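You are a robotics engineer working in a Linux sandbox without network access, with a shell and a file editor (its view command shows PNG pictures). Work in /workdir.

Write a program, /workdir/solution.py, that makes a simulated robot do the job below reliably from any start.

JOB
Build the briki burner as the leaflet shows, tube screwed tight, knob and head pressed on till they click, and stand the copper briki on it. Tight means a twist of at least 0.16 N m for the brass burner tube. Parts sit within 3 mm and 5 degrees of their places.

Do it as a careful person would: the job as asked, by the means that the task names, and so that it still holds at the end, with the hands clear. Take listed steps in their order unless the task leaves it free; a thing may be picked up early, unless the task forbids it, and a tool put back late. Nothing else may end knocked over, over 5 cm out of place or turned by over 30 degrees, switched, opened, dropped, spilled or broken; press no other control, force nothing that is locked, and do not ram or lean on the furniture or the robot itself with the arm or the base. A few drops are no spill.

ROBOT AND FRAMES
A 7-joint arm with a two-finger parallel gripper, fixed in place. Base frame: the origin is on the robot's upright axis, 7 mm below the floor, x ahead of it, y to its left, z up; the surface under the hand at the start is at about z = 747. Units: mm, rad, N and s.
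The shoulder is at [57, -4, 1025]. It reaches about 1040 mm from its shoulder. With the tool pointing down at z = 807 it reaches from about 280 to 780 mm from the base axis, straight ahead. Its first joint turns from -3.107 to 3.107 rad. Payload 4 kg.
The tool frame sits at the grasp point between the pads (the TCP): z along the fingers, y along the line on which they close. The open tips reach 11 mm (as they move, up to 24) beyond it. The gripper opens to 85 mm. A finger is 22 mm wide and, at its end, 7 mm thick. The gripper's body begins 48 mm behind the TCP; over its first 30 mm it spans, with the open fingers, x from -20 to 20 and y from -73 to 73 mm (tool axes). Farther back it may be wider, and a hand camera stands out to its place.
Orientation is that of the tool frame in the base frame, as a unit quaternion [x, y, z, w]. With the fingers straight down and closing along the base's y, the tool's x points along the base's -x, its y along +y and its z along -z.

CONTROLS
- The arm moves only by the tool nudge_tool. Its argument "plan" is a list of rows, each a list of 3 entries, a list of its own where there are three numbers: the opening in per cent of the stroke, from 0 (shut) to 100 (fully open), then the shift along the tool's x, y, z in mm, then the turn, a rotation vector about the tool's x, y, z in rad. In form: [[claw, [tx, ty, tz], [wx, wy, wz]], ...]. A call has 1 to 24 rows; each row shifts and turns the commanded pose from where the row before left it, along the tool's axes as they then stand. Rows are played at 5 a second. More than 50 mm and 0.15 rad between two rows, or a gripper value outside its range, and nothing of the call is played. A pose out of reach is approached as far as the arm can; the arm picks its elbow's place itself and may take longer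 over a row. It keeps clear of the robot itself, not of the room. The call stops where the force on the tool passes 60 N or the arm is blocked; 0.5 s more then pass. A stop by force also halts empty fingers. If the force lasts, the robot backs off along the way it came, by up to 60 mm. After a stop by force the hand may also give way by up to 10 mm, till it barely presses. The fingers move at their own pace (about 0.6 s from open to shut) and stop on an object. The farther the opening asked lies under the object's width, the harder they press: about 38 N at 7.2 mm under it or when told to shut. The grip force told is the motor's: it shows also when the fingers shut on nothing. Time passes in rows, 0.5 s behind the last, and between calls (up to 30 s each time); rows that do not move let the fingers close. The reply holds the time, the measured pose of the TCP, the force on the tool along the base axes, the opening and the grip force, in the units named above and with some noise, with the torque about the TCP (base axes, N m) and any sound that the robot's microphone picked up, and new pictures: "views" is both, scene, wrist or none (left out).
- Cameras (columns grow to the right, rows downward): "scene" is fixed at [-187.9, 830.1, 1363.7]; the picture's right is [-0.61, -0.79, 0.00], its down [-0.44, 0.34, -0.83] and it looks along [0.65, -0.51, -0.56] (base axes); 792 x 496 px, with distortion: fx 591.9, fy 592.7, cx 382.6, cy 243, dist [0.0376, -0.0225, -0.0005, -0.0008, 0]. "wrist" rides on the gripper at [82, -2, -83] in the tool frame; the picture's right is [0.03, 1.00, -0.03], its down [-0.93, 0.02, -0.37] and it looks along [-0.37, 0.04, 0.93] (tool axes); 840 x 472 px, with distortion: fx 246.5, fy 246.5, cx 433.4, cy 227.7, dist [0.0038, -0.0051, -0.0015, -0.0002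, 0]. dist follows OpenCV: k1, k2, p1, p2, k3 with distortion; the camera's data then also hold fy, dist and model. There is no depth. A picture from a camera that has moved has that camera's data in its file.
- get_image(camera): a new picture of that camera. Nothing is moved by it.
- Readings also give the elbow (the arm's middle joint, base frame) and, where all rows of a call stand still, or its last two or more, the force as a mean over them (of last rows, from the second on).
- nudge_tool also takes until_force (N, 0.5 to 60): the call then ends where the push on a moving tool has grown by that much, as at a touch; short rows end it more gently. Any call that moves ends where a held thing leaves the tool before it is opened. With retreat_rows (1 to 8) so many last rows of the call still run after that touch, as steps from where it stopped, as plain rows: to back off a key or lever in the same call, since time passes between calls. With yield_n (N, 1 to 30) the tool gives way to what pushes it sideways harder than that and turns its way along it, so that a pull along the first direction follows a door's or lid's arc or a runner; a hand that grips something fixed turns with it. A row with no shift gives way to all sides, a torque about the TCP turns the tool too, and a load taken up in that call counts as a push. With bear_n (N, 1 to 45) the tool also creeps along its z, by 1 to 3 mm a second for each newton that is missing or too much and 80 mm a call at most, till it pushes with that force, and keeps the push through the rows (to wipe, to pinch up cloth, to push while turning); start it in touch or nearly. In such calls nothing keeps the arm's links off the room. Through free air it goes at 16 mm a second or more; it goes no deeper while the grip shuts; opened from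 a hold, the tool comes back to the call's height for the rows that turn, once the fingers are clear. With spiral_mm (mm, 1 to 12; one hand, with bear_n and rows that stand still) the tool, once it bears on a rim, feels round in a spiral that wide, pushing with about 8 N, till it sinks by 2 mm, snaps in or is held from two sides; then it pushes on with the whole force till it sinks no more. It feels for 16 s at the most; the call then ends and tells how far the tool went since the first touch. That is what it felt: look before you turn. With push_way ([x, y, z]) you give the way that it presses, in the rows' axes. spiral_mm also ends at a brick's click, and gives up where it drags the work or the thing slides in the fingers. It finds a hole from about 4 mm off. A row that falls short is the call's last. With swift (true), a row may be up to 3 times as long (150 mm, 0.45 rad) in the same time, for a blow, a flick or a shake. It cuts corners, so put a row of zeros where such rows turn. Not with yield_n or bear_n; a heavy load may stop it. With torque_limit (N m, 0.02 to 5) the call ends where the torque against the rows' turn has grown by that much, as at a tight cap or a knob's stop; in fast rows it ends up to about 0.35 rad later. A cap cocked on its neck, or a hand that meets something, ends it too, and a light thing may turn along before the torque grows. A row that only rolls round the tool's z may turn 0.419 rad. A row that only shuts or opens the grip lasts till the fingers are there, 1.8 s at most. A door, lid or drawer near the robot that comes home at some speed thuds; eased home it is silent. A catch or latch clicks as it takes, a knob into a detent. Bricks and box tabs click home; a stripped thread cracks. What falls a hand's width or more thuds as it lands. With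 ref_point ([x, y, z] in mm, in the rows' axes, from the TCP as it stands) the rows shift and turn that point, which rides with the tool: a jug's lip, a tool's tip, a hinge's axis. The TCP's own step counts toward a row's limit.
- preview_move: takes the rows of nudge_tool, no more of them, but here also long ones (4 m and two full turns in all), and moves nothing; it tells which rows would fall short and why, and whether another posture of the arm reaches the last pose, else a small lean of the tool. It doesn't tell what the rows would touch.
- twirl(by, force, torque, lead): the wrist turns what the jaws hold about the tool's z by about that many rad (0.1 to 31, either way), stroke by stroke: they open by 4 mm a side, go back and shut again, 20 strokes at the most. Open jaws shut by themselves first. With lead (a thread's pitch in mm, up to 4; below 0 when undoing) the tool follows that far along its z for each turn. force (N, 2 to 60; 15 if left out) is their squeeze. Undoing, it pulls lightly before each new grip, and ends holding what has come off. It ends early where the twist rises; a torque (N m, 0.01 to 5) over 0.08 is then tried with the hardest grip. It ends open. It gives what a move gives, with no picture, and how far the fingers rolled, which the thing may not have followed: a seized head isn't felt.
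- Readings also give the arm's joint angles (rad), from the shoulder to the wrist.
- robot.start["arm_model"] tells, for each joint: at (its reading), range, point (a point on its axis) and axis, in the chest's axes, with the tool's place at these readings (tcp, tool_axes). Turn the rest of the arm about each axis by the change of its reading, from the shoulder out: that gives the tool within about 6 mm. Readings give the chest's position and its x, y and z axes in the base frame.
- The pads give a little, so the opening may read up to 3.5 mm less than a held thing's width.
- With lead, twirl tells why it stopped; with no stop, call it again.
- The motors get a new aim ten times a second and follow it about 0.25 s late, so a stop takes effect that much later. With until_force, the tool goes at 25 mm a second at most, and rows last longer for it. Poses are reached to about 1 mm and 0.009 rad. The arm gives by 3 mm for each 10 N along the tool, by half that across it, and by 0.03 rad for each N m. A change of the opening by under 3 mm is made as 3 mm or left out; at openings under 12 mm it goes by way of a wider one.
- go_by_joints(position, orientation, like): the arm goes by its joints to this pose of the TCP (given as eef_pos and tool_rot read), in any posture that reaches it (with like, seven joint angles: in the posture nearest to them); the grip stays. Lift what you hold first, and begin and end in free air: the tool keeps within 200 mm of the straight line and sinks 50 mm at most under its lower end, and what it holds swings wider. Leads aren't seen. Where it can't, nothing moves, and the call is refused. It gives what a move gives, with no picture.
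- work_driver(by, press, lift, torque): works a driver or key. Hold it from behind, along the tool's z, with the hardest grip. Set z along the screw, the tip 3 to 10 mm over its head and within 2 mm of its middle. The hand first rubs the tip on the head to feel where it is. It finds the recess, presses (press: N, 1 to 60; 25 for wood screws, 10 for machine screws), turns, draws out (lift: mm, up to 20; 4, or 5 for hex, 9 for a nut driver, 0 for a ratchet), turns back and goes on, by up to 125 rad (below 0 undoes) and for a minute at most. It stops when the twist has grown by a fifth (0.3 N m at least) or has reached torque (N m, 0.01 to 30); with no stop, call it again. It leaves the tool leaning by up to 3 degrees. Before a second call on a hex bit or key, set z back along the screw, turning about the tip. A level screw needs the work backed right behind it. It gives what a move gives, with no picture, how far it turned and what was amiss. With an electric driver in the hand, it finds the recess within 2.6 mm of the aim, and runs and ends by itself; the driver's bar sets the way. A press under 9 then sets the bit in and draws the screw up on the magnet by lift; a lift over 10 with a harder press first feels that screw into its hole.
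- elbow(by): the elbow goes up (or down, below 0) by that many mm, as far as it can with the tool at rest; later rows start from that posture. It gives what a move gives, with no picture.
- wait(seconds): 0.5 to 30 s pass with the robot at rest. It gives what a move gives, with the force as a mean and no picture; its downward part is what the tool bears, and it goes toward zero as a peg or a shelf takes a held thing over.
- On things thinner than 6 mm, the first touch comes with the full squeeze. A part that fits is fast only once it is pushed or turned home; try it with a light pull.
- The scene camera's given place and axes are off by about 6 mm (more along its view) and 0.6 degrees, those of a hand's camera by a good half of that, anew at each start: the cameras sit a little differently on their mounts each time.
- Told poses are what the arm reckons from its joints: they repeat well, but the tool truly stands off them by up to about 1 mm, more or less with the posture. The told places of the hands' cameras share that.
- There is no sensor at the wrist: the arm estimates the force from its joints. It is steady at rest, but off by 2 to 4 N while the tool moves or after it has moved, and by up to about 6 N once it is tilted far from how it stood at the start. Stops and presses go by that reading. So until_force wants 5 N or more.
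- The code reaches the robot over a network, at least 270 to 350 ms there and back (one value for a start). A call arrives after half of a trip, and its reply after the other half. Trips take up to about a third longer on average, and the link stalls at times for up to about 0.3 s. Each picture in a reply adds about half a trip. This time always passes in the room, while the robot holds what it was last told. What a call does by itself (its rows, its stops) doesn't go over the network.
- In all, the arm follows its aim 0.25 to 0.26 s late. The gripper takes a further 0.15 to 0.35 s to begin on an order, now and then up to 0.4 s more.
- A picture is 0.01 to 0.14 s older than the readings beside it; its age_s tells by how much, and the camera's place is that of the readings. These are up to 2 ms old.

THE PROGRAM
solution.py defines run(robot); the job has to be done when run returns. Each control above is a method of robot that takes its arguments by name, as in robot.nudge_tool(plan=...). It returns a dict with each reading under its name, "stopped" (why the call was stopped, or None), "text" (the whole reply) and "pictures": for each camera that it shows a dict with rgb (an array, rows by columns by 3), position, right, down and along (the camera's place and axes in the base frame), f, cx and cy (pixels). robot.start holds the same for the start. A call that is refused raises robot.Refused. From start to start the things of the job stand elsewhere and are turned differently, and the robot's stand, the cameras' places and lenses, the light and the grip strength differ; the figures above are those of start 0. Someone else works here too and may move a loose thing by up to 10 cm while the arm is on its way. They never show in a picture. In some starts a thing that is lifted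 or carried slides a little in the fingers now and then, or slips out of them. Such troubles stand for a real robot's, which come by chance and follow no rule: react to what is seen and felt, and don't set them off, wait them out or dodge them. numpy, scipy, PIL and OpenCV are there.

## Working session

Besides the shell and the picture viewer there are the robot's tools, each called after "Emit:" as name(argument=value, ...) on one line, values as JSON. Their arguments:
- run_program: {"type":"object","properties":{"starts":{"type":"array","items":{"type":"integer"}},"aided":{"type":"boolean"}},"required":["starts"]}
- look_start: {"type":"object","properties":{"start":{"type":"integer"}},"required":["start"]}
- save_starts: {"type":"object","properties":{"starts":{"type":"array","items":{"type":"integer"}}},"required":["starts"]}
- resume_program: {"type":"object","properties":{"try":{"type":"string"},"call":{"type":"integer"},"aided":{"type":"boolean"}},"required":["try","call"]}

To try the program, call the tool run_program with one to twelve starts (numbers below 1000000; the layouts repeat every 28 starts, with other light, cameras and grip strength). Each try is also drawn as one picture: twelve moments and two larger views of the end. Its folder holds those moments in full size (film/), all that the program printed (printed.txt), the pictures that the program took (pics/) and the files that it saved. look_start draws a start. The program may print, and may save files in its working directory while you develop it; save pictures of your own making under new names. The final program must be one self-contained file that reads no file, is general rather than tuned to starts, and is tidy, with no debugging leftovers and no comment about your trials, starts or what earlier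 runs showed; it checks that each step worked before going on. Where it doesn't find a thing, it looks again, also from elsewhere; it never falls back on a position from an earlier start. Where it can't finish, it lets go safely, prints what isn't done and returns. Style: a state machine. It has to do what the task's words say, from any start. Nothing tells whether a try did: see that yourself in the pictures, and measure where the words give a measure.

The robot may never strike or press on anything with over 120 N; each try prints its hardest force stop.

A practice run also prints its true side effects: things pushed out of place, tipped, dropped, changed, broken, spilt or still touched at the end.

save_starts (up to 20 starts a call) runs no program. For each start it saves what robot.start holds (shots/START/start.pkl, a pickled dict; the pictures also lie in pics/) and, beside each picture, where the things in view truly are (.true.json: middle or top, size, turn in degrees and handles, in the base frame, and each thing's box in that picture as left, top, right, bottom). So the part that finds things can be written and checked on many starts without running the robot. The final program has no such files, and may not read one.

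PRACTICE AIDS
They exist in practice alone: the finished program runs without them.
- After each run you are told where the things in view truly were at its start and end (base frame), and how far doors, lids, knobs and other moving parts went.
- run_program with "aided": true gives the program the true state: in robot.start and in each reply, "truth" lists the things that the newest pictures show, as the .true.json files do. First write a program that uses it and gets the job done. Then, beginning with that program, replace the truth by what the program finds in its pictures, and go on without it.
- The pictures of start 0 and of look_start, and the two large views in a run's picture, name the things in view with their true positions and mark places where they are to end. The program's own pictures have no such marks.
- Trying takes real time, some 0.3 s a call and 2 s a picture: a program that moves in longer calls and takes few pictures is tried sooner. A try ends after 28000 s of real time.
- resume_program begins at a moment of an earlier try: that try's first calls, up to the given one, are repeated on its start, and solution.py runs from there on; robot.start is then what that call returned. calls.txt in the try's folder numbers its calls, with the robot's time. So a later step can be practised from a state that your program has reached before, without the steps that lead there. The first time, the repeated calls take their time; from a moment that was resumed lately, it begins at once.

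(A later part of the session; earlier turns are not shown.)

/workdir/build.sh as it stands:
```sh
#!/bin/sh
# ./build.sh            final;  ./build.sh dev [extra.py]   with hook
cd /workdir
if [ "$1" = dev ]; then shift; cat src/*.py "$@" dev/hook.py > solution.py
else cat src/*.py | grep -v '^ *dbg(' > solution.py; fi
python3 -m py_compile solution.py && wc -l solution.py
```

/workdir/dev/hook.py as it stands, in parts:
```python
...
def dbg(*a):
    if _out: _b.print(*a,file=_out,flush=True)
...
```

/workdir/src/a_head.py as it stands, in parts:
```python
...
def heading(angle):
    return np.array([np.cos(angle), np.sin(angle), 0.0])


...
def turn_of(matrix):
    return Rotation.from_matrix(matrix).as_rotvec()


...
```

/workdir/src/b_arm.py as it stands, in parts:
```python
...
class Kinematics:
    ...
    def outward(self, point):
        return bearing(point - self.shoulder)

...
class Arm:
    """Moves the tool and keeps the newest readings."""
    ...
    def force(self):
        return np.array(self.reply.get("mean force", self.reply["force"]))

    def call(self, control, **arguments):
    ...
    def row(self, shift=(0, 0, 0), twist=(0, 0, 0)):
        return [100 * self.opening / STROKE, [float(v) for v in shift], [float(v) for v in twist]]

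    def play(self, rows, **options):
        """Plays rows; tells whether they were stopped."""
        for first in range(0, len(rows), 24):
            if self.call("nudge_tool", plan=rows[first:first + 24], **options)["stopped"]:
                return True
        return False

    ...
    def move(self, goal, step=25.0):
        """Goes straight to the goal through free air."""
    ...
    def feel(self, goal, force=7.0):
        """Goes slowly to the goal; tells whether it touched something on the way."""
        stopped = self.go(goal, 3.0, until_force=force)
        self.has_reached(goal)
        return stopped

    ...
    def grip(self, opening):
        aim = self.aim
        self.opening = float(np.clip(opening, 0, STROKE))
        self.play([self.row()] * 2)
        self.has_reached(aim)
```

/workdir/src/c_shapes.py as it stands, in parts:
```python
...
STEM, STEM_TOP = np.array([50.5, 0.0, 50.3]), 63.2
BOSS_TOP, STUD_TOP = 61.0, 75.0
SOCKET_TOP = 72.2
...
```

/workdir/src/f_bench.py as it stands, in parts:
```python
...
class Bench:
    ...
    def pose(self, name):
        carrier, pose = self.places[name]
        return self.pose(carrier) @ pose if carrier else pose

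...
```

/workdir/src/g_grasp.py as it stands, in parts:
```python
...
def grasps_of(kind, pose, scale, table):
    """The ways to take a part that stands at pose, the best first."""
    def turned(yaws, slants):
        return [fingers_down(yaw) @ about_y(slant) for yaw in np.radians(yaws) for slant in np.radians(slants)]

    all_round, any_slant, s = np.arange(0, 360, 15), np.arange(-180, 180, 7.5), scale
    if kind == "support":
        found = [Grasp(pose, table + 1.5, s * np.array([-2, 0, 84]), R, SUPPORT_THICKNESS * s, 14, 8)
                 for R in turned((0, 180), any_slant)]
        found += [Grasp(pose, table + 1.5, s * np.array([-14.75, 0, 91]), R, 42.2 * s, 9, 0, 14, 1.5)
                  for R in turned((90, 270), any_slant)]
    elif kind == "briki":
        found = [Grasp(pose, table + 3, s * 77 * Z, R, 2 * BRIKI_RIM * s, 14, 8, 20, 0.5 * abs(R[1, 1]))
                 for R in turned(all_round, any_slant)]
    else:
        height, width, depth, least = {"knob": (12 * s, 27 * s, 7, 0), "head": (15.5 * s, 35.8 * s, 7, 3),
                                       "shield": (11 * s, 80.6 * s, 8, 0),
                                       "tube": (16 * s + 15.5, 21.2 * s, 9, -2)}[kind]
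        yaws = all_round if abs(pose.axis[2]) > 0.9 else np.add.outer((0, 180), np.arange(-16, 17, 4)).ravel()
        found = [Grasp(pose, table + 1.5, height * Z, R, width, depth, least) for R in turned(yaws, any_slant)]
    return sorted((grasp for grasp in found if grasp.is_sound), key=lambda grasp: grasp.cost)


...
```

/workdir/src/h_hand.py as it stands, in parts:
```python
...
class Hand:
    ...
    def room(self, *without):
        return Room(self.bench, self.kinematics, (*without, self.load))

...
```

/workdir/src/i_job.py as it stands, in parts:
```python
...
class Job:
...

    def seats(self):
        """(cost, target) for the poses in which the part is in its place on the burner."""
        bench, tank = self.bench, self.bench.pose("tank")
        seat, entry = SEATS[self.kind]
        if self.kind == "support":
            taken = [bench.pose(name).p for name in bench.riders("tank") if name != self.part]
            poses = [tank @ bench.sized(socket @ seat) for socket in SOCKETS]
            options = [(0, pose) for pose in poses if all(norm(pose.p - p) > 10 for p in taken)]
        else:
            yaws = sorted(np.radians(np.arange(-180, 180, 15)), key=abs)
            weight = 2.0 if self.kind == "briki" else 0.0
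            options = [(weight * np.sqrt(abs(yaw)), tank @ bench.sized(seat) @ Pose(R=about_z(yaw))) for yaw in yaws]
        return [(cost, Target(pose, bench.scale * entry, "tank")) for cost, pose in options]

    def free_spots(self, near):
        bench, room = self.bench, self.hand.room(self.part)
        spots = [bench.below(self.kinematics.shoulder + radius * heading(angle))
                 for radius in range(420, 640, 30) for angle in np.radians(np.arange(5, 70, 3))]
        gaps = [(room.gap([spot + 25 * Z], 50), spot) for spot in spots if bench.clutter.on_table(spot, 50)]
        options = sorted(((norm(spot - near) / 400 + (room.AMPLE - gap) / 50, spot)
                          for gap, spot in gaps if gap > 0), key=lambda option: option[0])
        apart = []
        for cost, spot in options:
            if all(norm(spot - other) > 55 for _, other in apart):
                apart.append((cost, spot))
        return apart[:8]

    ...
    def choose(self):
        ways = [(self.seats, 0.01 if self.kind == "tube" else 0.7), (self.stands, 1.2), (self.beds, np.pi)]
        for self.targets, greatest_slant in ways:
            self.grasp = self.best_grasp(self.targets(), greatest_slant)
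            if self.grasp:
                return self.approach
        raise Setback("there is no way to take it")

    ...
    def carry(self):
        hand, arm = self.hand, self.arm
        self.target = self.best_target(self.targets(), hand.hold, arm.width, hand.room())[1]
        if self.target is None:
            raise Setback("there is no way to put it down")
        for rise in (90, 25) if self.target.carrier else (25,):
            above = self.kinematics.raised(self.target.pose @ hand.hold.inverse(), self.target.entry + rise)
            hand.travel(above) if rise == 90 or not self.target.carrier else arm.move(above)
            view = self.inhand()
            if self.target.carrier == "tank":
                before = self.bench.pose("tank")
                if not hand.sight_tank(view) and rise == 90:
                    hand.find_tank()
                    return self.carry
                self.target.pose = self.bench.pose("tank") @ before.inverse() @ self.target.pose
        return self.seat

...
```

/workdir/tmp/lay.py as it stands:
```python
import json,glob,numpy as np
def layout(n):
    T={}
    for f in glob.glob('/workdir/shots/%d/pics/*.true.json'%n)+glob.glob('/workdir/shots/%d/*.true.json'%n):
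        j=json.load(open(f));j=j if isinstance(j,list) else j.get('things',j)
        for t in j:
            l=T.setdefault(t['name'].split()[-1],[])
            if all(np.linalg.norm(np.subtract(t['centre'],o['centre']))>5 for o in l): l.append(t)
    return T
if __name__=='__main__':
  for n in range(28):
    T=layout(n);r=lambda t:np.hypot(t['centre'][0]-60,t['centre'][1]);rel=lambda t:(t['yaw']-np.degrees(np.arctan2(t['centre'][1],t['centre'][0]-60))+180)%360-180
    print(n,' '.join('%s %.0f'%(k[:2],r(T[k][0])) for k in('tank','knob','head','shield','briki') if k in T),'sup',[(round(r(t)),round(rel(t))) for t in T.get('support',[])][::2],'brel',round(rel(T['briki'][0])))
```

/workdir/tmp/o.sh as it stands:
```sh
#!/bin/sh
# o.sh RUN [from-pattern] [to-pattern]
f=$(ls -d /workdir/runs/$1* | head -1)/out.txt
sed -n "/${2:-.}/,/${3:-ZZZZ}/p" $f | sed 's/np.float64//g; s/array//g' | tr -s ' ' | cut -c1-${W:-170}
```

```bash
cd /workdir && python3 - <<'E'
import re
p='src/c_shapes.py';t=open(p).read()
t=t.replace("BOSS_TOP, STUD_TOP = 61.0, 75.0","BOSS_TOP, STUD_TOP = 62.7, 74.7")
open(p,'w').write(t)
p='src/g_grasp.py';t=open(p).read()
t=t.replace('"head": (15.5 * s, 35.8 * s, 7, 3)','"head": (15.5 * s, 35.8 * s, 10, 3)')
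open(p,'w').write(t)
p='src/i_job.py';t=open(p).read()
t=t.replace("bench, room = self.bench, self.hand.room(self.part)\n        pose, shape","bench, room = self.bench, self.room()\n        pose, shape")
t=t.replace("hand.hold, arm.width, hand.room())[1]","hand.hold, arm.width, self.room())[1]")
t=t.replace("""    def seats(self):""","""    def room(self):
        return self.hand.room(self.part, *(["shield", "tube"] if self.kind == "head" else []))

    def seats(self):""")
t=t.replace("""        for self.targets, greatest_slant in ways:""","""        for self.targets, greatest_slant in ways[:3 if self.kind == "tube" else 1]:""")
open(p,'w').write(t)
E
./build.sh dev; python3 tmp/lay.py
```

```text
1564 solution.py
0 ta 618 kn 432 he 667 sh 515 br 426 sup [(582, -62), (659, -66)] brel -153
1 ta 563 kn 679 he 516 sh 739 br 845 sup [(601, -24), (635, -30)] brel -119
2 ta 629 kn 737 he 483 sh 591 br 680 sup [(526, -79), (602, -80)] brel -155
3 ta 424 kn 545 he 710 sh 644 br 513 sup [(659, 147), (617, 153)] brel 16
4 ta 628 kn 550 he 508 sh 680 br 609 sup [(632, -124), (697, -120)] brel 176
5 ta 590 kn 451 he 411 sh 460 br 715 sup [(505, -64), (578, -67)] brel -85
6 ta 643 kn 493 he 493 sh 594 br 769 sup [(564, -54), (633, -59)] brel -67
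7 ta 446 kn 649 he 404 sh 618 br 527 sup [(647, -128), (713, -124)] brel 176
8 ta 631 kn 615 he 445 sh 366 br 676 sup [(390, -64), (461, -68)] brel -17
9 ta 450 kn 521 he 566 sh 412 br 734 sup [(569, -69), (641, -71)] brel 31
10 ta 594 kn 701 he 409 sh 615 br 713 sup [(499, -62), (566, -65)] brel 139
11 ta 653 kn 542 he 545 sh 675 br 738 sup [(563, -80), (642, -81)] brel 125
12 ta 596 kn 559 he 522 sh 628 br 589 sup [(702, -151), (742, -146)] brel 13
13 ta 477 kn 603 he 687 sh 676 br 547 sup [(707, -112), (784, -110)] brel -160
14 ta 509 kn 455 he 382 sh 661 br 649 sup [(737, 69), (666, 66)] brel -172
15 ta 635 kn 461 he 649 sh 698 br 723 sup [(521, -42), (578, -48)] brel 31
16 ta 586 kn 710 he 521 sh 761 br 756 sup [(571, -34), (618, -40)] brel 90
17 ta 593 kn 750 he 506 sh 497 br 801 sup [(627, -44), (686, -49)] brel -40
18 ta 631 kn 621 he 519 sh 443 br 645 sup [(428, -68), (509, -71)] brel -43
19 ta 572 kn 557 he 637 sh 846 br 750 sup [(592, -110), (666, -108)] brel -95
20 ta 674 kn 540 he 418 sh 670 br 734 sup [(466, -55), (538, -60)] brel -56
21 ta 628 kn 468 he 668 sh 455 br 656 sup [(417, -69), (497, -72)] brel 90
22 ta 436 kn 658 he 477 sh 633 br 698 sup [(547, -51), (615, -56)] brel 124
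23 ta 605 kn 481 he 464 sh 509 br 528 sup [(704, 166), (688, 173)] brel 37
24 ta 620 kn 498 he 373 sh 419 br 564 sup [(712, 32), (672, 26)] brel 12
25 ta 663 kn 491 he 609 sh 504 br 501 sup [(716, 19), (693, 13)] brel -146
26 ta 454 kn 481 he 673 sh 600 br 728 sup [(499, -80), (581, -81)] brel -47
27 ta 568 kn 462 he 367 sh 668 br 571 sup [(719, 21), (695, 16)] brel 27
```

Emit:
run_program(starts=[30], aided=true)

```text
start 30: the program ran to its end; ended at 643 s after 278 calls; force stops 0; side effects: burner briki is still touched; picture: runs/017_start30/film.png
truly, at the start (base frame, mm): blue burner tank middle [579.0, 355.0, 775.0], turned -37.0 degrees; steel wind shield middle [407.0, 479.0, 748.0], turned 59.0 degrees; black pot support middle [554.0, 181.0, 791.0], turned -59.0 degrees; black pot support middle [587.0, 201.0, 791.0], turned -59.0 degrees; black pot support middle [620.0, 220.0, 791.0], turned -59.0 degrees; copper briki middle [730.0, 119.0, 790.0], turned -145.0 degrees; black valve knob middle [671.0, 412.0, 750.0], turned 73.0 degrees; brass burner tube middle [479.0, 280.0, 752.0], turned -141.0 degrees; brass burner head middle [537.0, 74.0, 750.0], turned -81.0 degrees; tumbler middle [350.0, 334.0, 786.0], turned 144.0 degrees; brass thumb nut middle [191.0, 541.0, 750.0], turned -85.0 degrees; blue trough lid middle [371.0, 574.0, 755.0], turned 40.0 degrees
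truly, at the end (base frame, mm): blue burner tank middle [579.0, 355.0, 775.0], turned -37.0 degrees; steel wind shield middle [580.0, 355.0, 846.0], turned 140.0 degrees; black pot support middle [603.0, 387.0, 827.0], turned 53.0 degrees; black pot support middle [595.0, 319.0, 827.0], turned -67.0 degrees; black pot support middle [541.0, 359.0, 827.0], turned 173.0 degrees; copper briki middle [536.0, 291.0, 1133.0], turned -93.0 degrees; black valve knob middle [552.0, 318.0, 796.0], turned 82.0 degrees; brass burner tube middle [579.0, 355.0, 826.0], turned -60.0 degrees; brass burner head middle [580.0, 355.0, 856.0], turned -74.0 degrees; tumbler middle [350.0, 334.0, 786.0], turned 144.0 degrees; small parts block middle [595.0, 187.0, 753.0], turned -59.0 degrees
```

```bash
cd /workdir; W=190 tmp/o.sh 017 "STATE choose ..head" | grep -v "^ #.*\(swing\|move<travel\)" | head -150
```

```text
STATE choose ['head']
grasp 0.02140839788362265 ((0.0), ([ 0.16, 0.77, 0. , 1.73, -0. , 0.65, 0.37]))
STATE approach ['head']
 #84 grip<approach t347 [578.0, 354.8, 902.8] F [-0.6, -1.5, -1.4] w 51.2 q3 -0.01
approach [536.3 74.31 740.16] [ 0.34 -0.16 0. 0. ] q 1.00 in 0.95 shown 1.00
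 #87 go<move<approach t353 [535.9, 75.0, 811.6] F [-3.1, 0.0, 0.4] w 51.2 q3 -0.00
approach [536.59 74.55 740.16] [0.29 0.24 0. 0. ] q 1.00 in 0.94 shown 1.00
STATE pick ['head']
 #88 go<move<pick t354 [536.7, 75.0, 801.8] F [-1.3, 1.1, 0.2] w 51.2 q3 -0.01
 #89 go<feel<pick {'until_force': 10} t358 [536.7, 74.9, 767.2] F [-1.4, 0.7, 0.0] w 51.2 q3 -0.01
 #90 grip<pick t360 [536.9, 74.8, 767.5] F [-1.8, 0.8, 2.1] w 32.5 q3 -0.01
inhand [ 0.42 -1.17 0.01 0.2 ] q 0.71 n 58 w 32.5 32.63086663628329
 TRUE-believed(tool) [ 0.08 0.74 -0.73] tilt 0 vs 0 yaw -81.0
 #91 go<move<pick t362 [536.5, 74.6, 811.6] F [-1.6, 0.3, -3.2] w 32.5 q3 -0.01
inhand [ 0.11 -0.76 0.07 0.25] q 0.51 n 57 w 32.5 32.63086663628329
 TRUE-believed(tool) [-0.33 0.24 -0.63] tilt 0 vs 0 yaw -81.0
STATE carry ['head']
inhand [ 0.66 -2.61 0.09 0.89] q 0.67 n 55 w 32.5 32.63086663628329
 TRUE-believed(tool) [-0.71 0.25 -0.83] tilt 0 vs 0 yaw -73.0
tank [-0.15 -0.03 0.01 -0. ] q 1.00 n 49 shown 0.59
 #94 go<move<carry t369 [579.0, 355.5, 904.4] F [-1.3, -2.8, -0.6] w 32.5 q3 -0.01
inhand [-2.4 2.17 -0.02 0.48] q 0.59 n 59 w 32.5 32.63086663628329
 TRUE-believed(tool) [0.06 0.35 0.17] tilt 0 vs 0 yaw -73.0
tank [ 0.13 -0. -0. 0. ] q 1.00 n 57 shown 0.53
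STATE seat ['head']
 #95 go<move<seat t370 [579.2, 355.8, 884.3] F [1.1, 1.3, -0.7] w 32.5 q3 -0.02
 #96 go<feel<seat {'until_force': 7.0} t372 [579.1, 355.7, 877.1] F [-1.1, 0.8, 0.8] w 32.5 q3 -0.02
 | stopped in row 6: the force on the tool changed by as much as was asked; the commanded pose now lies on the row's line, as far along as the tool got
height 8.4 entry 10.7
 TRUE-believed(tool) [-0.19 0.47 -0.13] tilt 0 vs 0 yaw -73.0
 #97 bear<seat {'bear_n': 15} t375 [579.5, 355.5, 873.7] F [-3.8, -0.7, 14.6] w 32.5 q3 -0.02
height 5.0 entry 10.7
 TRUE-believed(tool) [-0.35 0.08 -0.53] tilt 0 vs 0 yaw -73.0
 #98 bear<seat {'bear_n': 25} t377 [580.8, 356.8, 872.3] F [-6.4, -1.0, 24.8] w 32.5 q3 -0.02
height 3.6 entry 10.7
 TRUE-believed(tool) [-0.94 0.11 -0.94] tilt 8 vs 1 yaw -73.0
 #99 bear<seat {'bear_n': 35} t379 [581.7, 357.0, 868.1] F [-6.6, -2.4, 33.0] w 32.0 q3 -0.02
height -0.6 entry 10.7
 TRUE-believed(tool) [-1.05 0.35 -4.15] tilt 10 vs 1 yaw -73.0
 #100 bear<seat {'bear_n': 45} t382 [582.1, 357.5, 864.4] F [-10.9, -7.5, 44.9] w 32.0 q3 -0.02
height -4.3 entry 10.7
 TRUE-believed(tool) [-1.62 0.46 -7.87] tilt 10 vs 1 yaw -73.0
 #101 bear<seat {'bear_n': 1.5} t384 [581.2, 356.9, 865.2] F [2.8, 1.7, 0.9] w 32.0 q3 -0.02
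inhand [-1.87 6.9 0.04 0.23] q 0.27 n 55 w 32.0 32.63086663628329
 TRUE-believed(tool) [-1.8 0.75 -8.04] tilt 5 vs 0 yaw -74.0
STATE release ['head']
 #102 grip<release t386 [581.2, 356.9, 865.1] F [-1.2, -1.2, -0.4] w 39.5 q3 -0.02
 #103 go<move<release t388 [579.8, 356.4, 913.7] F [-0.1, -0.7, -1.2] w 39.5 q3 -0.02
 #104 go<move<release t389 [580.8, 356.8, 914.8] F [-1.1, -0.6, -0.7] w 39.5 q3 -0.02
tank [ 0.08 0.23 -0.01 0. ] q 1.00 n 54 shown 0.53
STATE choose ['support 1']
grasp 1.3031579026587015 ((0.13089969389957493), ([ 0.44, 0.72, 0. , 1.55, 0.24, 0.87, -1.63]))
STATE approach ['support 1']
 #105 grip<approach t392 [580.7, 356.8, 914.8] F [-1.1, -0.4, -0.7] w 23.5 q3 -0.02
approach [562.02 167.61 747.19] [ 0.48 -0.1 0. 0. ] q 1.00 in 0.93 shown 1.00
 #107 go<move<approach t399 [558.0, 173.7, 878.8] F [-2.3, 0.1, 1.5] w 23.5 q3 0.00
approach [561.96 167.89 747.19] [-0.06 0.28 0. 0. ] q 1.00 in 0.96 shown 1.00
STATE pick ['support 1']
 #108 go<move<pick t400 [557.7, 174.4, 868.3] F [-1.8, 0.0, -0.6] w 23.5 q3 0.01
 #109 go<feel<pick {'until_force': 10} t404 [558.5, 173.8, 833.2] F [-1.0, -2.8, 1.2] w 23.5 q3 0.02
 #110 grip<pick t405 [558.6, 174.0, 833.6] F [-1.0, -2.9, 1.4] w 5.5 q3 0.02
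inhand [ 0.97 1.47 -0.08 0.49] q 0.88 n 26 w 5.5 5.742303346608512
 TRUE-believed(tool) [ 0.41 0.34 -0.72] tilt 3 vs 3 yaw -59.0
 #111 go<move<pick t408 [558.1, 173.8, 879.0] F [0.6, 1.2, -2.1] w 5.5 q3 0.01
inhand [-2.96 1.34 0.01 -0.04] q 0.97 n 31 w 5.5 5.742303346608512
 TRUE-believed(tool) [ 0.6 -0.2 -1.3] tilt 3 vs 3 yaw -59.0
STATE carry ['support 1']
inhand [-2.58 0.9 -0. 0.27] q 0.97 n 29 w 5.5 5.742303346608512
 TRUE-believed(tool) [-0.22 0.97 -1.23] tilt 0 vs 0 yaw 53.0
tank [-0.43 -0.13 0.01 -0. ] q 1.00 n 39 shown 0.56
 #114 go<move<carry t418 [609.0, 395.2, 917.6] F [-1.8, -0.3, -0.4] w 5.5 q3 -0.02
inhand [-2.84 1.29 0.01 -0.12] q 0.94 n 31 w 5.5 5.742303346608512
 TRUE-believed(tool) [-0.04 0.79 -1.32] tilt 0 vs 0 yaw 53.0
tank [0.25 0.54 0.01 0. ] q 1.00 n 34 shown 0.39
STATE seat ['support 1']
 #115 go<move<seat t419 [609.0, 395.4, 897.9] F [-0.7, -0.2, -1.0] w 5.5 q3 -0.02
 #116 go<feel<seat {'until_force': 7.0} t422 [609.2, 395.8, 869.1] F [-3.2, -0.7, 4.0] w 5.5 q3 -0.03
height -3.3 entry 20.2
 TRUE-believed(tool) [ 0.17 0.43 -0.78] tilt 0 vs 0 yaw 53.0
height -3.3 entry 20.2
 TRUE-believed(tool) [ 0.17 0.43 -0.78] tilt 0 vs 0 yaw 53.0
 #117 bear<seat {'bear_n': 1.5} t425 [608.9, 395.7, 869.1] F [-1.9, 0.0, 1.2] w 5.5 q3 -0.03
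inhand [ 0.43 -2.13 0.06 -0.19] q 0.67 n 36 w 5.5 5.742303346608512
 TRUE-believed(tool) [ 0.28 0.53 -0.8 ] tilt 0 vs 0 yaw 53.0
STATE release ['support 1']
 #118 grip<release t427 [608.5, 395.4, 867.7] F [0.3, 0.8, -1.2] w 12.8 q3 -0.03
 #119 go<move<release t428 [608.4, 395.1, 915.6] F [-2.6, -0.1, -0.6] w 12.8 q3 -0.03
 #120 go<move<release t429 [608.4, 394.9, 917.9] F [-1.3, -0.3, -0.6] w 12.8 q3 -0.03
tank [-0.12 -0.25 0. -0. ] q 1.00 n 14 shown 0.16
STATE choose ['support 2']
grasp 1.365784925719254 ((0.13089969389957493), ([ 0.45, 0.8 , 0. , 1.39, 0.22, 0.95, -1.61]))
STATE approach ['support 2']
 #121 grip<approach t432 [608.2, 395.1, 917.7] F [-0.8, -0.4, -1.0] w 24.0 q3 -0.03
approach [594.67 187.36 746.73] [ 0.09 -0.3 0. -0.01] q 1.00 in 0.97 shown 1.00
 #123 go<move<approach t440 [590.9, 193.8, 877.9] F [-0.9, 0.5, -0.3] w 24.0 q3 0.04
approach [594.6 187.64 746.73] [-0.07 0.28 0. 0. ] q 1.00 in 0.97 shown 1.00
STATE pick ['support 2']
 #124 go<move<pick t441 [591.0, 193.9, 868.1] F [-1.0, -0.2, 1.6] w 24.0 q3 0.04
 #125 go<feel<pick {'until_force': 10} t444 [590.7, 194.1, 833.5] F [-0.1, 0.6, -0.2] w 24.0 q3 0.04
 #126 grip<pick t446 [590.7, 194.1, 833.5] F [0.1, 0.6, -0.1] w 5.5 q3 0.04
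inhand [ 0.52 1.24 -0.07 0.27] q 0.89 n 27 w 5.5 5.742303346608512
 TRUE-believed(tool) [ 0.47 -0.36 -1.18] tilt 3 vs 3 yaw -59.0
 #127 go<move<pick t448 [590.5, 193.9, 878.1] F [-1.9, -1.4, -4.1] w 5.5 q3 0.04
inhand [-2.37 0.62 0.01 0.41] q 0.93 n 30 w 5.5 5.742303346608512
 TRUE-believed(tool) [ 1.32 -0.12 -1.44] tilt 3 vs 3 yaw -59.0
STATE carry ['support 2']
inhand [-3.12 0.99 0.02 0.25] q 1.00 n 30 w 5.5 5.742303346608512
 TRUE-believed(tool) [ 1.16 -0.59 -2.48] tilt 0 vs 0 yaw -67.0
tank [ 0.25 -0.89 0. 0. ] q 1.00 n 30 shown 0.43
 #130 go<move<carry t454 [598.2, 309.0, 918.8] F [-1.6, -0.8, 1.1] w 5.5 q3 0.04
inhand [-2.01 1.13 0.01 0.59] q 0.81 n 31 w 5.5 5.742303346608512
 TRUE-believed(tool) [ 0.35 0.31 -0.45] tilt 0 vs 0 yaw -67.0
tank [ 0.18 0.13 0. -0. ] q 1.00 n 22 shown 0.25
STATE seat ['support 2']
 #131 go<move<seat t456 [597.8, 309.0, 897.2] F [-0.5, -2.5, -1.9] w 5.5 q3 0.04
 #132 go<feel<seat {'until_force': 7.0} t458 [597.9, 309.3, 892.0] F [-1.4, -1.2, -0.1] w 5.5 q3 0.04
 | stopped in row 5: the force on the tool changed by as much as was asked; the commanded pose now lies on the row's line, as far along as the tool got
height 19.2 entry 20.2
 TRUE-believed(tool) [ 0.8 0.08 -1.21] tilt 0 vs 0 yaw -67.0
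height 19.2 entry 20.2
 TRUE-believed(tool) [ 0.8 0.08 -1.21] tilt 0 vs 0 yaw -67.0
 #133 bear<seat {'bear_n': 12, 'spiral_mm': 3} t462 [598.8, 310.3, 868.9] F [-0.1, -0.8, -1.3] w 5.5 q3 0.05
 | the tool went since the first touch: [0.5, 0.7, -23.0]
 | stopped in row 8: it sank and bears again, or is held from two sides; the commanded pose is now the measured one
height -3.9 entry 20.2
 TRUE-believed(tool) [ 0.9 0.08 -1.29] tilt 0 vs 0 yaw -67.0
 #134 bear<seat {'bear_n': 1.5} t464 [598.8, 310.3, 868.9] F [-0.6, -1.1, 1.3] w 5.5 q3 0.05
inhand [-2.05 -0.77 0.06 0.84] q 0.68 n 34 w 5.5 5.742303346608512
 TRUE-believed(tool) [ 0.9 0.11 -1.29] tilt 0 vs 0 yaw -67.0
STATE release ['support 2']
 #135 grip<release t466 [598.8, 310.1, 866.9] F [-1.1, 0.5, -0.4] w 12.8 q3 0.05
 #136 go<move<release t468 [599.2, 310.3, 917.1] F [1.6, 0.4, -2.9] w 12.8 q3 0.05
tank [0. 0. 0. 0.] q 0.00 n 0 shown 0.00
STATE choose ['support 3']
grasp 1.0309098990402128 ((0.13089969389957493), ([ 0.45, 0.88, 0. , 1.22, 0.21, 1.04, -1.59]))
STATE approach ['support 3']
 #137 grip<approach t470 [599.2, 310.3, 917.1] F [1.9, -0.3, -2.7] w 24.0 q3 0.05
approach [627.84 206.88 746.78] [ 0.16 -0.17 0. -0. ] q 0.94 in 0.97 shown 1.00
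 #139 go<move<approach t474 [624.4, 213.3, 878.4] F [-1.4, 0.4, -1.1] w 24.0 q3 0.06
approach [626.49 208.85 746.78] [-1.35 1.97 0. -0. ] q 0.85 in 0.94 shown 1.00
STATE pick ['support 3']
 #140 go<move<pick t475 [623.1, 215.4, 868.1] F [-1.3, -0.7, -0.5] w 24.0 q3 0.06
 #141 go<feel<pick {'until_force': 10} t478 [622.7, 215.3, 833.1] F [-1.9, 0.9, -1.7] w 24.0 q3 0.07
 #142 grip<pick t480 [622.9, 215.4, 833.5] F [-2.1, 0.2, -0.3] w 5.5 q3 0.07
inhand [ 0.39 -1.33 -0.03 0.63] q 0.65 n 31 w 5.5 5.742303346608512
 TRUE-believed(tool) [ 2.88 0.15 -0.69] tilt 3 vs 3 yaw -59.0
 #143 go<move<pick t482 [622.7, 215.5, 878.4] F [-0.2, -0.8, -1.2] w 5.5 q3 0.04
inhand [-2.44 -1.39 0.04 0.38] q 0.97 n 32 w 5.5 5.742303346608512
 TRUE-believed(tool) [ 2.31 -0.52 -0.89] tilt 3 vs 3 yaw -60.0
STATE carry ['support 3']
```

View /workdir/runs/017_start30/film.png

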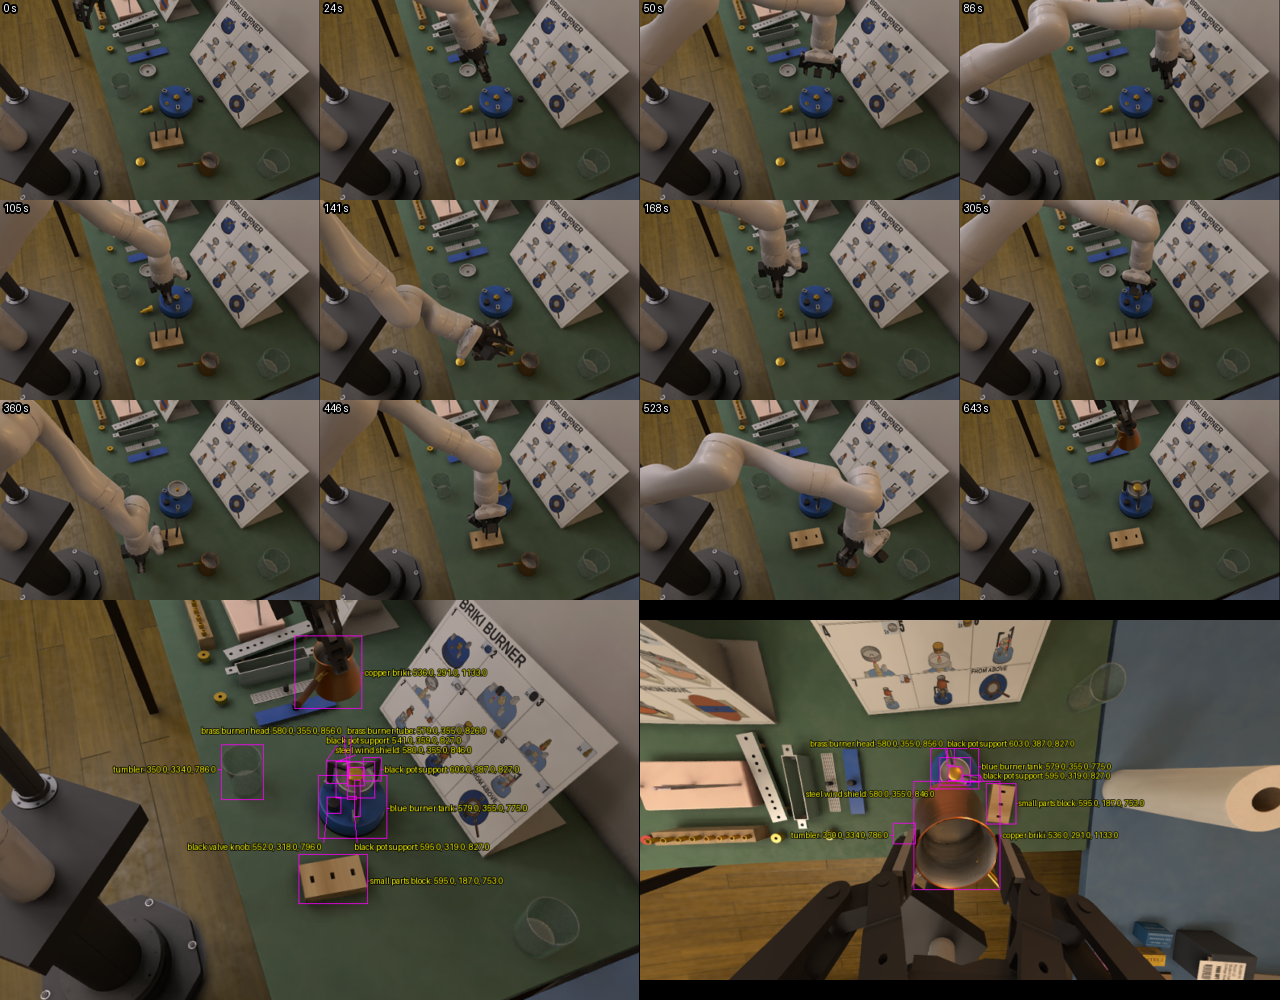

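```bash
cd /workdir && grep -n "" runs/017_start30/calls.txt | sed -n '1,3p;128,150p' | cut -c1-160; W=190 tmp/o.sh 017 "STATE carry ..support 3" | grep -v "^ #.*\(swing\|move<travel\)" | head -70; W=200 tmp/o.sh 017 "STATE seat ..knob" "STATE choose" | head -20
```

```text
1:1 7.1 s go_by_joints
2:2 7.4 s get_image
3:3 9.9 s go_by_joints
128:128 351.3 s get_image
129:129 352.9 s nudge_tool
130:130 353.2 s get_image
131:131 354.3 s nudge_tool
132:132 357.6 s nudge_tool
133:133 359.6 s nudge_tool
134:134 359.9 s get_image
135:135 361.9 s nudge_tool
136:136 362.2 s get_image
137:137 363.7 s nudge_tool
138:138 366.9 s go_by_joints
139:139 367.1 s get_image
140:140 368.8 s nudge_tool
141:141 369.1 s get_image
142:142 370.2 s nudge_tool
143:143 372.3 s nudge_tool
144:144 374.7 s nudge_tool
145:145 377.1 s nudge_tool
146:146 379.4 s nudge_tool
147:147 381.8 s nudge_tool
148:148 384.2 s nudge_tool
149:149 384.5 s get_image
150:150 386.5 s nudge_tool
STATE carry ['support 3']
inhand [-0.2 2.13 0.01 -0.16] q 0.94 n 32 w 5.5 5.742303346608512
 TRUE-believed(tool) [ 0.98 -0.42 1.99] tilt 0 vs 0 yaw 173.0
tank [-0.76 -0.12 0. 0. ] q 1.00 n 26 shown 0.37
 #146 go<move<carry t498 [529.1, 361.1, 918.1] F [-2.0, -1.4, -0.7] w 5.5 q3 -0.02
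inhand [ 1.86 3.14 -0.02 -0.35] q 1.00 n 28 w 5.5 5.742303346608512
 TRUE-believed(tool) [ 1.02 -0.21 2. ] tilt 0 vs 0 yaw 173.0
tank [ 0.33 0.2 -0. 0. ] q 1.00 n 21 shown 0.24
STATE seat ['support 3']
 #147 go<move<seat t500 [529.6, 361.5, 897.3] F [-3.3, -1.1, 0.7] w 5.5 q3 -0.02
 #148 go<feel<seat {'until_force': 7.0} t503 [530.2, 361.0, 872.6] F [2.1, -1.2, 0.0] w 5.5 q3 0.01
 | stopped in row 11: the force on the tool changed by as much as was asked; the commanded pose now lies on the row's line, as far along as the tool got
height -0.1 entry 20.2
 TRUE-believed(tool) [ 0.52 -0. 2.53] tilt 1 vs 1 yaw 173.0
height -0.1 entry 20.2
 TRUE-believed(tool) [ 0.52 -0. 2.53] tilt 1 vs 1 yaw 173.0
 #149 bear<seat {'bear_n': 1.5} t505 [530.3, 361.0, 872.6] F [2.6, -2.1, 1.3] w 5.5 q3 0.01
inhand [ 1.43 2.22 0.03 -0.36] q 0.66 n 35 w 5.5 5.742303346608512
 TRUE-believed(tool) [0.63 0.16 2.55] tilt 0 vs 0 yaw 173.0
STATE release ['support 3']
 #150 grip<release t507 [528.9, 361.5, 871.6] F [-2.0, -0.5, -0.6] w 12.8 q3 0.01
 #151 go<move<release t509 [529.6, 361.4, 922.2] F [-1.1, -0.8, -0.6] w 12.8 q3 -0.00
tank [0. 0. 0. 0.] q 0.00 n 0 shown 0.00
STATE choose ['briki']
grasp 0.43378545931610923 ((0.13089969389957493), ([ 0.24, 1.13, 0. , 0.71, 0.09, 1.2 , -0.7 ]))
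STATE approach ['briki']
 #152 grip<approach t511 [529.1, 361.4, 922.0] F [-1.0, -0.9, -0.9] w 77.5 q3 -0.00
approach [762.44 142.55 740.16] [ 1.15 0.14 0. -0.02] q 0.76 in 0.99 shown 0.89
 #154 go<move<approach t523 [762.4, 142.8, 861.0] F [-1.6, 0.9, -1.7] w 77.5 q3 0.03
approach [762.62 142.01 740.16] [ 0.18 -0.54 0. -0.02] q 0.60 in 0.94 shown 0.75
STATE pick ['briki']
 #155 go<move<pick t525 [762.3, 142.8, 851.2] F [-1.2, -1.7, 0.0] w 77.5 q3 0.03
 #156 go<feel<pick {'until_force': 10} t528 [761.6, 142.1, 816.0] F [-2.3, 0.3, 0.6] w 77.5 q3 0.03
 #157 grip<pick t530 [762.0, 142.4, 815.7] F [-2.0, 2.0, 0.3] w 55.2 q3 0.03
inhand [-0.66 0.47 0. 0.26] q 0.59 n 177 w 55.2 57.058442777411564
 TRUE-believed(tool) [0.49 1.04 0.18] tilt 0 vs 0 yaw -145.0
 #158 go<move<pick t533 [762.0, 142.3, 861.1] F [-1.1, 0.7, -2.2] w 55.2 q3 0.03
inhand [-0.86 0.75 0. 0.07] q 0.72 n 178 w 55.2 57.058442777411564
 TRUE-believed(tool) [ 0.54 1. -0.48] tilt 0 vs 0 yaw -145.0
STATE carry ['briki']
inhand [-2.4 2.4 0.03 0.19] q 0.60 n 178 w 54.8 57.058442777411564
 TRUE-believed(tool) [-1.5 -0.57 0.45] tilt 0 vs 0 yaw -70.0
tank [0. 0. 0. 0.] q 0.00 n 0 shown 0.00
tank [0. 0. 0. 0.] q 0.00 n 0 shown 0.00
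spot tank (([577.38, 354.89, 740.1 ]), (0.18370652568852913))
tank [0. 0. 0. 0.] q 0.00 n 0 shown 0.00
tank [0. 0. 0. 0.] q 0.00 n 0 shown 0.00
tank [0. 0. 0. 0.] q 0.00 n 0 shown 0.00
spot tank (([578.15, 355.2 , 739.59]), (0.21170596071729286))
tank [0. 0. 0. 0.] q 0.00 n 0 shown 0.00
tank [0. 0. 0. 0.] q 0.00 n 0 shown 0.00
tank [0. 0. 0. 0.] q 0.00 n 0 shown 0.00
spot tank (([614.48, 351.91, 740.12]), (0.010813655954482599))
tank [0. 0. 0. 0.] q 0.00 n 0 shown 0.00
spot tank (([577.38, 355.42, 739.98]), (0.21398254735970781))
tank [0. 0. 0. 0.] q 0.00 n 0 shown 0.00
tank [0. 0. 0. 0.] q 0.00 n 0 shown 0.00
PRINT briki: the tank was not found
STATE recover ['briki']
 #164 go<move<recover t562 [535.5, 325.4, 1207.7] F [-1.8, -0.2, -2.6] w 54.0 q3 -0.04
STATE carry ['briki']
inhand [-0.79 1.73 0.05 -1.73] q 0.45 n 176 w 54.0 57.058442777411564
 TRUE-believed(tool) [-5.39 -4.19 3.24] tilt 4 vs 0 yaw -75.0
tank [0. 0. 0. 0.] q 0.00 n 0 shown 0.00
tank [0. 0. 0. 0.] q 0.00 n 0 shown 0.00
spot tank (([577.68, 355.08, 740.05]), (0.1896224587037042))
tank [0. 0. 0. 0.] q 0.00 n 0 shown 0.00
tank [0. 0. 0. 0.] q 0.00 n 0 shown 0.00
tank [0. 0. 0. 0.] q 0.00 n 0 shown 0.00
spot tank (([578.01, 355.33, 739.64]), (0.2171594502834378))
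STATE seat ['knob']
 #31 go<move<seat t105 [549.5, 317.4, 828.9] F [-1.5, -1.5, -1.4] w 24.0 q3 -0.01
 #32 go<feel<seat {'until_force': 7.0} t107 [549.3, 317.1, 814.0] F [-2.5, 0.6, -1.4] w 24.0 q3 -0.01
 | heard: snap
 | stopped in row 8: the force on the tool changed by as much as was asked; the commanded pose now lies on the row's line, as far along as the tool got
height 0.5 entry 11.8
 TRUE-believed(tool) [ 0.57 0.92 -0.36] tilt 0 vs 0 yaw 81.0
 #33 bear<seat {'bear_n': 1.5} t109 [549.3, 317.1, 813.9] F [-2.9, 0.4, 0.6] w 24.0 q3 -0.01
inhand [ 3.03 -3.59 0.01 -0.56] q 0.71 n 28 w 24.0 24.609871485465053
 TRUE-believed(tool) [ 0.53 0.94 -0.46] tilt 0 vs 0 yaw 82.0
STATE release ['knob']
 #34 grip<release t111 [549.3, 317.0, 813.9] F [-3.1, 0.2, 0.3] w 31.5 q3 -0.01
 #35 go<move<release t113 [549.8, 317.4, 864.3] F [-0.8, 0.3, -0.9] w 31.5 q3 -0.02
tank [-0.06 0.04 -0.06 -0. ] q 1.00 n 153 shown 1.00
STATE choose ['tube']
```

```bash
cd /workdir
cat > dev/e6.py <<'E'

def run(robot):
    arm=Arm(robot); arm.opening=0
    def show(tag):
        T=[t for t in (arm.reply.get('truth') or []) if t['name'].endswith('head')]
        dbg(tag,arm.pose.p,arm.force,arm.reply['wrist_torque'],np.degrees(arm.pose.tilt)-180,[(t['centre'],t['tilt']) for t in T])
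    arm.call('nudge_tool',plan=[arm.row()]*3,views='wrist'); show('start')
    p0=arm.pose.p.copy(); f0=arm.force.copy()
    inward=-heading(arm.kinematics.outward(p0))
    for i in range(16):
        err=(p0-arm.pose.p)*[1,1,0]
        shift=err+2.5*(-Z+(0.15*inward if i else 0))
        arm.play([arm.row(shift@arm.pose.R),arm.row(),arm.row()]); show('step')
        if 'snap' in arm.heard or (arm.force-f0)[2]>45: break
    for i in range(6):
        f=(arm.force-f0)[2]
        if f<2: break
        err=(p0-arm.pose.p)*[1,1,0]
        arm.play([arm.row((err-0.5*f*(-Z+0.15*inward))@arm.pose.R/2)]*2+[arm.row(),arm.row()]); show('back')
    arm.grip(38); arm.move(arm.pose+30*Z); show('end')
    dbg(arm.reply['truth'])
E
./build.sh dev dev/e6.py
```

```text
1585 solution.py
```

Emit:
resume_program(try="017_start30", call=143, aided=true)

```text
start 30: the program ran to its end; ended at 401 s after 20 calls; force stops 0; side effects: the hand isn't clear of burner head; picture: runs/018_start30/film.png
truly, at the start (base frame, mm): blue burner tank middle [579.0, 355.0, 775.0], turned -37.0 degrees; steel wind shield middle [407.0, 479.0, 748.0], turned 59.0 degrees; black pot support middle [554.0, 181.0, 791.0], turned -59.0 degrees; black pot support middle [587.0, 201.0, 791.0], turned -59.0 degrees; black pot support middle [620.0, 220.0, 791.0], turned -59.0 degrees; copper briki middle [730.0, 119.0, 790.0], turned -145.0 degrees; black valve knob middle [671.0, 412.0, 750.0], turned 73.0 degrees; brass burner tube middle [479.0, 280.0, 752.0], turned -141.0 degrees; brass burner head middle [537.0, 74.0, 750.0], turned -81.0 degrees; tumbler middle [350.0, 334.0, 786.0], turned 144.0 degrees; brass thumb nut middle [191.0, 541.0, 750.0], turned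 -85.0 degrees; blue trough lid middle [371.0, 574.0, 755.0], turned 40.0 degrees
truly, at the end (base frame, mm): blue burner tank middle [579.0, 355.0, 775.0], turned -37.0 degrees; steel wind shield middle [580.0, 355.0, 846.0], turned 140.0 degrees; black pot support middle [554.0, 181.0, 791.0], turned -59.0 degrees; black pot support middle [587.0, 201.0, 791.0], turned -59.0 degrees; black pot support middle [620.0, 220.0, 791.0], turned -59.0 degrees; copper briki middle [730.0, 119.0, 790.0], turned -145.0 degrees; black valve knob middle [552.0, 318.0, 796.0], turned 82.0 degrees; brass burner tube middle [579.0, 355.0, 826.0], turned -60.0 degrees; brass burner head middle [579.0, 355.0, 850.0], turned -73.0 degrees; small parts block middle [595.0, 187.0, 753.0], turned -59.0 degrees; tumbler middle [350.0, 334.0, 786.0], turned 144.0 degrees; briki burner leaflet middle [777.0, 557.0, 877.0], turned -47.0 degrees; blue trough lid middle [371.0, 574.0, 755.0], turned 40.0 degrees; batter sieve middle [324.0, 629.0, 752.0], turned 40.0 degrees; tumbler middle [957.0, 206.0, 786.0], turned 81.0 degrees
```

```bash
cd /workdir; ls runs | tail -2; W=2500 tmp/o.sh 018 | grep -v "^ #"
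```

```text
017_start30
018_start30
start [579.2 355.6 877.2] [-1.06 0.74 1.48] [-0.09, -0.23, -0.14] -0.2562479262890065 [([579.0, 355.0, 859.0], 0)]
step [579.2 355.7 876.8] [-0.97 0.15 3.55] [0.05, -0.23, -0.13] -0.1145977092670023 [([579.0, 355.0, 859.0], 0)]
step [579.4 355.9 876.4] [-1.37 -0.08 5.92] [-0.07, -0.19, -0.15] -0.1145977092670023 [([579.0, 355.0, 858.0], 0)]
step [579.1 355.7 875.9] [-2.82 -0.91 8.7 ] [-0.05, -0.28, -0.13] -0.1620655806357547 [([579.0, 355.0, 858.0], 0)]
step [579. 355.5 875.4] [-1.93 1.19 10.62] [-0.1, -0.33, -0.12] -0.3240253729697713 [([579.0, 355.0, 857.0], 0)]
step [579.2 355.5 873.7] [-2.81 0.82 12.39] [-0.03, -0.43, -0.14] -0.4130522368759273 [([579.0, 355.0, 856.0], 0)]
step [579.2 355.5 873.7] [-3.89 0.08 15.72] [-0.06, -0.38, -0.14] -0.4130522368759273 [([579.0, 355.0, 856.0], 0)]
step [579.1 355.5 873.3] [-4.06 -0.39 18.52] [-0.1, -0.38, -0.13] -0.6171217905524031 [([579.0, 355.0, 856.0], 0)]
step [579.3 355.6 873. ] [-4.94 -1.03 21.26] [-0.11, -0.34, -0.13] -0.6682063790095754 [([579.0, 355.0, 855.0], 0)]
step [579.6 355.8 872.6] [-4.49 -0.92 23.73] [-0.1, -0.36, -0.12] -0.872733568776141 [([580.0, 355.0, 855.0], 1)]
step [579.6 355.7 872.6] [-2.99 0.4 25.5 ] [-0.23, -0.38, -0.11] -1.0871370733535741 [([580.0, 355.0, 855.0], 1)]
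step [579.6 355.7 872.5] [-3.73 -0.13 28.25] [-0.25, -0.38, -0.11] -1.0871370733535741 [([580.0, 355.0, 855.0], 1)]
step [579.5 355.9 871.5] [-2.77 -0.96 31.66] [-0.1, -0.33, -0.08] -1.449482276167771 [([580.0, 355.0, 854.0], 2)]
 | heard: snap
step [579. 355.2 865.6] [-0.74 0.89 27.23] [-0.15, -0.22, -0.18] -1.341270988846162 [([579.0, 355.0, 850.0], 0)]
back [579.1 355.2 865.6] [ 1.62 3.03 11.69] [-0.14, -0.32, -0.17] -0.7245350363247098 [([579.0, 355.0, 850.0], 0)]
back [579.1 355.3 865.6] [1.85 2.29 5.53] [-0.12, -0.33, -0.16] -0.3623886886459502 [([579.0, 355.0, 850.0], 0)]
back [579.1 355.3 865.6] [2.62 2.9 2.99] [-0.13, -0.33, -0.16] -0.2562479262890065 [([579.0, 355.0, 850.0], 0)]
end [579.8 356. 895.9] [-1.7 0.5 -0.4] [-0.16, -0.45, -0.24] -0.3623886886459502 [([579.0, 355.0, 850.0], 0)]
[{'name': 'blue burner tank', 'centre': [579.0, 355.0, 775.0], 'size': [136.0, 136.0, 68.0], 'yaw': -37.0, 'tilt': 0, 'foot_top_z': [741.0, 809.0]}, {'name': 'steel wind shield', 'centre': [580.0, 355.0, 846.0], 'size': [73.0, 73.0, 15.0], 'yaw': 140.0, 'tilt': 0, 'foot_top_z': [838.0, 854.0]}, {'name': 'black pot support', 'centre': [554.0, 181.0, 791.0], 'size': [38.0, 6.0, 87.0], 'yaw': -59.0, 'tilt': 3, 'foot_top_z': [747.0, 836.0]}, {'name': 'black pot support', 'centre': [587.0, 201.0, 791.0], 'size': [38.0, 6.0, 87.0], 'yaw': -59.0, 'tilt': 3, 'foot_top_z': [747.0, 836.0]}, {'name': 'black pot support', 'centre': [620.0, 220.0, 791.0], 'size': [38.0, 6.0, 87.0], 'yaw': -59.0, 'tilt': 3, 'foot_top_z': [747.0, 836.0]}, {'name': 'copper briki', 'centre': [730.0, 119.0, 790.0], 'size': [150.0, 71.0, 100.0], 'yaw': -145.0, 'tilt': 0, 'foot_top_z': [740.0, 840.0]}, {'name': 'black valve knob', 'centre': [552.0, 318.0, 796.0], 'size': [25.0, 25.0, 18.0], 'yaw': 82.0, 'tilt': 0,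 'foot_top_z': [787.0, 805.0]}, {'name': 'brass burner tube', 'centre': [579.0, 355.0, 826.0], 'size': [27.0, 27.0, 55.0], 'yaw': -60.0, 'tilt': 0, 'foot_top_z': [798.0, 853.0]}, {'name': 'brass burner head', 'centre': [579.0, 355.0, 850.0], 'size': [33.0, 33.0, 18.0], 'yaw': -73.0, 'tilt': 0, 'foot_top_z': [841.0, 860.0]}, {'name': 'small parts block', 'centre': [595.0, 187.0, 753.0], 'size': [67.0, 115.0, 25.0], 'yaw': -59.0, 'tilt': 0, 'foot_top_z': [740.0, 765.0]}, {'name': 'tumbler', 'centre': [350.0, 334.0, 786.0], 'size': [80.0, 78.0, 92.0], 'yaw': 144.0, 'tilt': 0, 'foot_top_z': [740.0, 832.0]}, {'name': 'briki burner leaflet', 'centre': [777.0, 557.0, 877.0], 'size': [431.0, 198.0, 272.0], 'yaw': -47.0, 'tilt': 0, 'foot_top_z': [740.0, 1013.0]}, {'name': 'blue trough lid', 'centre': [371.0, 574.0, 755.0], 'size': [194.0, 44.0, 30.0], 'yaw': 40.0, 'tilt': 0, 'foot_top_z': [740.0, 770.0]}, {'name': 'batter sieve', 'centre': [324.0, 629.0, 752.0], 'size': [176.0, 34.0, 22.0], 'yaw': 40.0, 'tilt': 0, 'foot_top_z': [740.0, 763.0]}, {'name': 'tumbler', 'centre': [957.0, 206.0, 786.0], 'size': [80.0, 78.0, 92.0], 'yaw': 81.0, 'tilt': 0, 'foot_top_z': [740.0, 832.0]}]
```

```bash
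cd /workdir && cat > dev/e6.py <<'E'

def run(robot):
    arm=Arm(robot); arm.opening=0
    def show(tag):
        T=[t for t in (arm.reply.get('truth') or []) if t['name'].endswith('head')]
        dbg(tag,arm.pose.p,arm.force,arm.width,'%.1f'%(np.degrees(arm.pose.tilt)-180),[(t['centre'],t['tilt']) for t in T])
    def press(most,step=3):
        line=arm.pose; f0=0
        down=-Z-0.15*heading(arm.kinematics.outward(line.p))
        def creep(d):
            here=arm.pose
            arm.play([arm.row(((line.p-here.p)*[1,1,0]+d*down)@here.R,turn_of(here.R.T@line.R)),arm.row()]); show('step %.1f'%d)
        for i in range(24):
            creep(step)
            if 'snap' in arm.heard or arm.force[2]>most: break
        for i in range(6):
            f=arm.force[2]
            if f<4: break
            creep(-min(0.7*f,12))
    arm.call('nudge_tool',plan=[arm.row()]*3,views='wrist'); show('start')
    p=arm.pose
    press(11)
    arm.grip(38); arm.move(p+22*Z); show('up')
    arm.grip(0); show('shut')
    arm.feel(p+-10*Z); show('touch')
    press(50)
    arm.move(p+60*Z); show('end')
E
./build.sh dev dev/e6.py
```

```text
1591 solution.py
```

Emit:
resume_program(try="017_start30", call=143, aided=true)

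```text
start 30: the program ran to its end; ended at 406 s after 26 calls; force stops 0; side effects: none; picture: runs/019_start30/film.png
truly, at the start (base frame, mm): blue burner tank middle [579.0, 355.0, 775.0], turned -37.0 degrees; steel wind shield middle [407.0, 479.0, 748.0], turned 59.0 degrees; black pot support middle [554.0, 181.0, 791.0], turned -59.0 degrees; black pot support middle [587.0, 201.0, 791.0], turned -59.0 degrees; black pot support middle [620.0, 220.0, 791.0], turned -59.0 degrees; copper briki middle [730.0, 119.0, 790.0], turned -145.0 degrees; black valve knob middle [671.0, 412.0, 750.0], turned 73.0 degrees; brass burner tube middle [479.0, 280.0, 752.0], turned -141.0 degrees; brass burner head middle [537.0, 74.0, 750.0], turned -81.0 degrees; tumbler middle [350.0, 334.0, 786.0], turned 144.0 degrees; brass thumb nut middle [191.0, 541.0, 750.0], turned -85.0 degrees; blue trough lid middle [371.0, 574.0, 755.0], turned 40.0 degrees
truly, at the end (base frame, mm): blue burner tank middle [579.0, 355.0, 775.0], turned -37.0 degrees; steel wind shield middle [580.0, 355.0, 846.0], turned 140.0 degrees; black pot support middle [554.0, 181.0, 791.0], turned -59.0 degrees; black pot support middle [587.0, 201.0, 791.0], turned -59.0 degrees; black pot support middle [620.0, 220.0, 791.0], turned -59.0 degrees; copper briki middle [730.0, 119.0, 790.0], turned -145.0 degrees; black valve knob middle [552.0, 318.0, 796.0], turned 82.0 degrees; brass burner tube middle [579.0, 355.0, 826.0], turned -60.0 degrees; brass burner head middle [579.0, 355.0, 850.0], turned -73.0 degrees; small parts block middle [595.0, 187.0, 753.0], turned -59.0 degrees; tumbler middle [350.0, 334.0, 786.0], turned 144.0 degrees; briki burner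 leaflet middle [777.0, 557.0, 877.0], turned -47.0 degrees; blue trough lid middle [371.0, 574.0, 755.0], turned 40.0 degrees; batter sieve middle [324.0, 629.0, 752.0], turned 40.0 degrees; tumbler middle [957.0, 206.0, 786.0], turned 81.0 degrees
```

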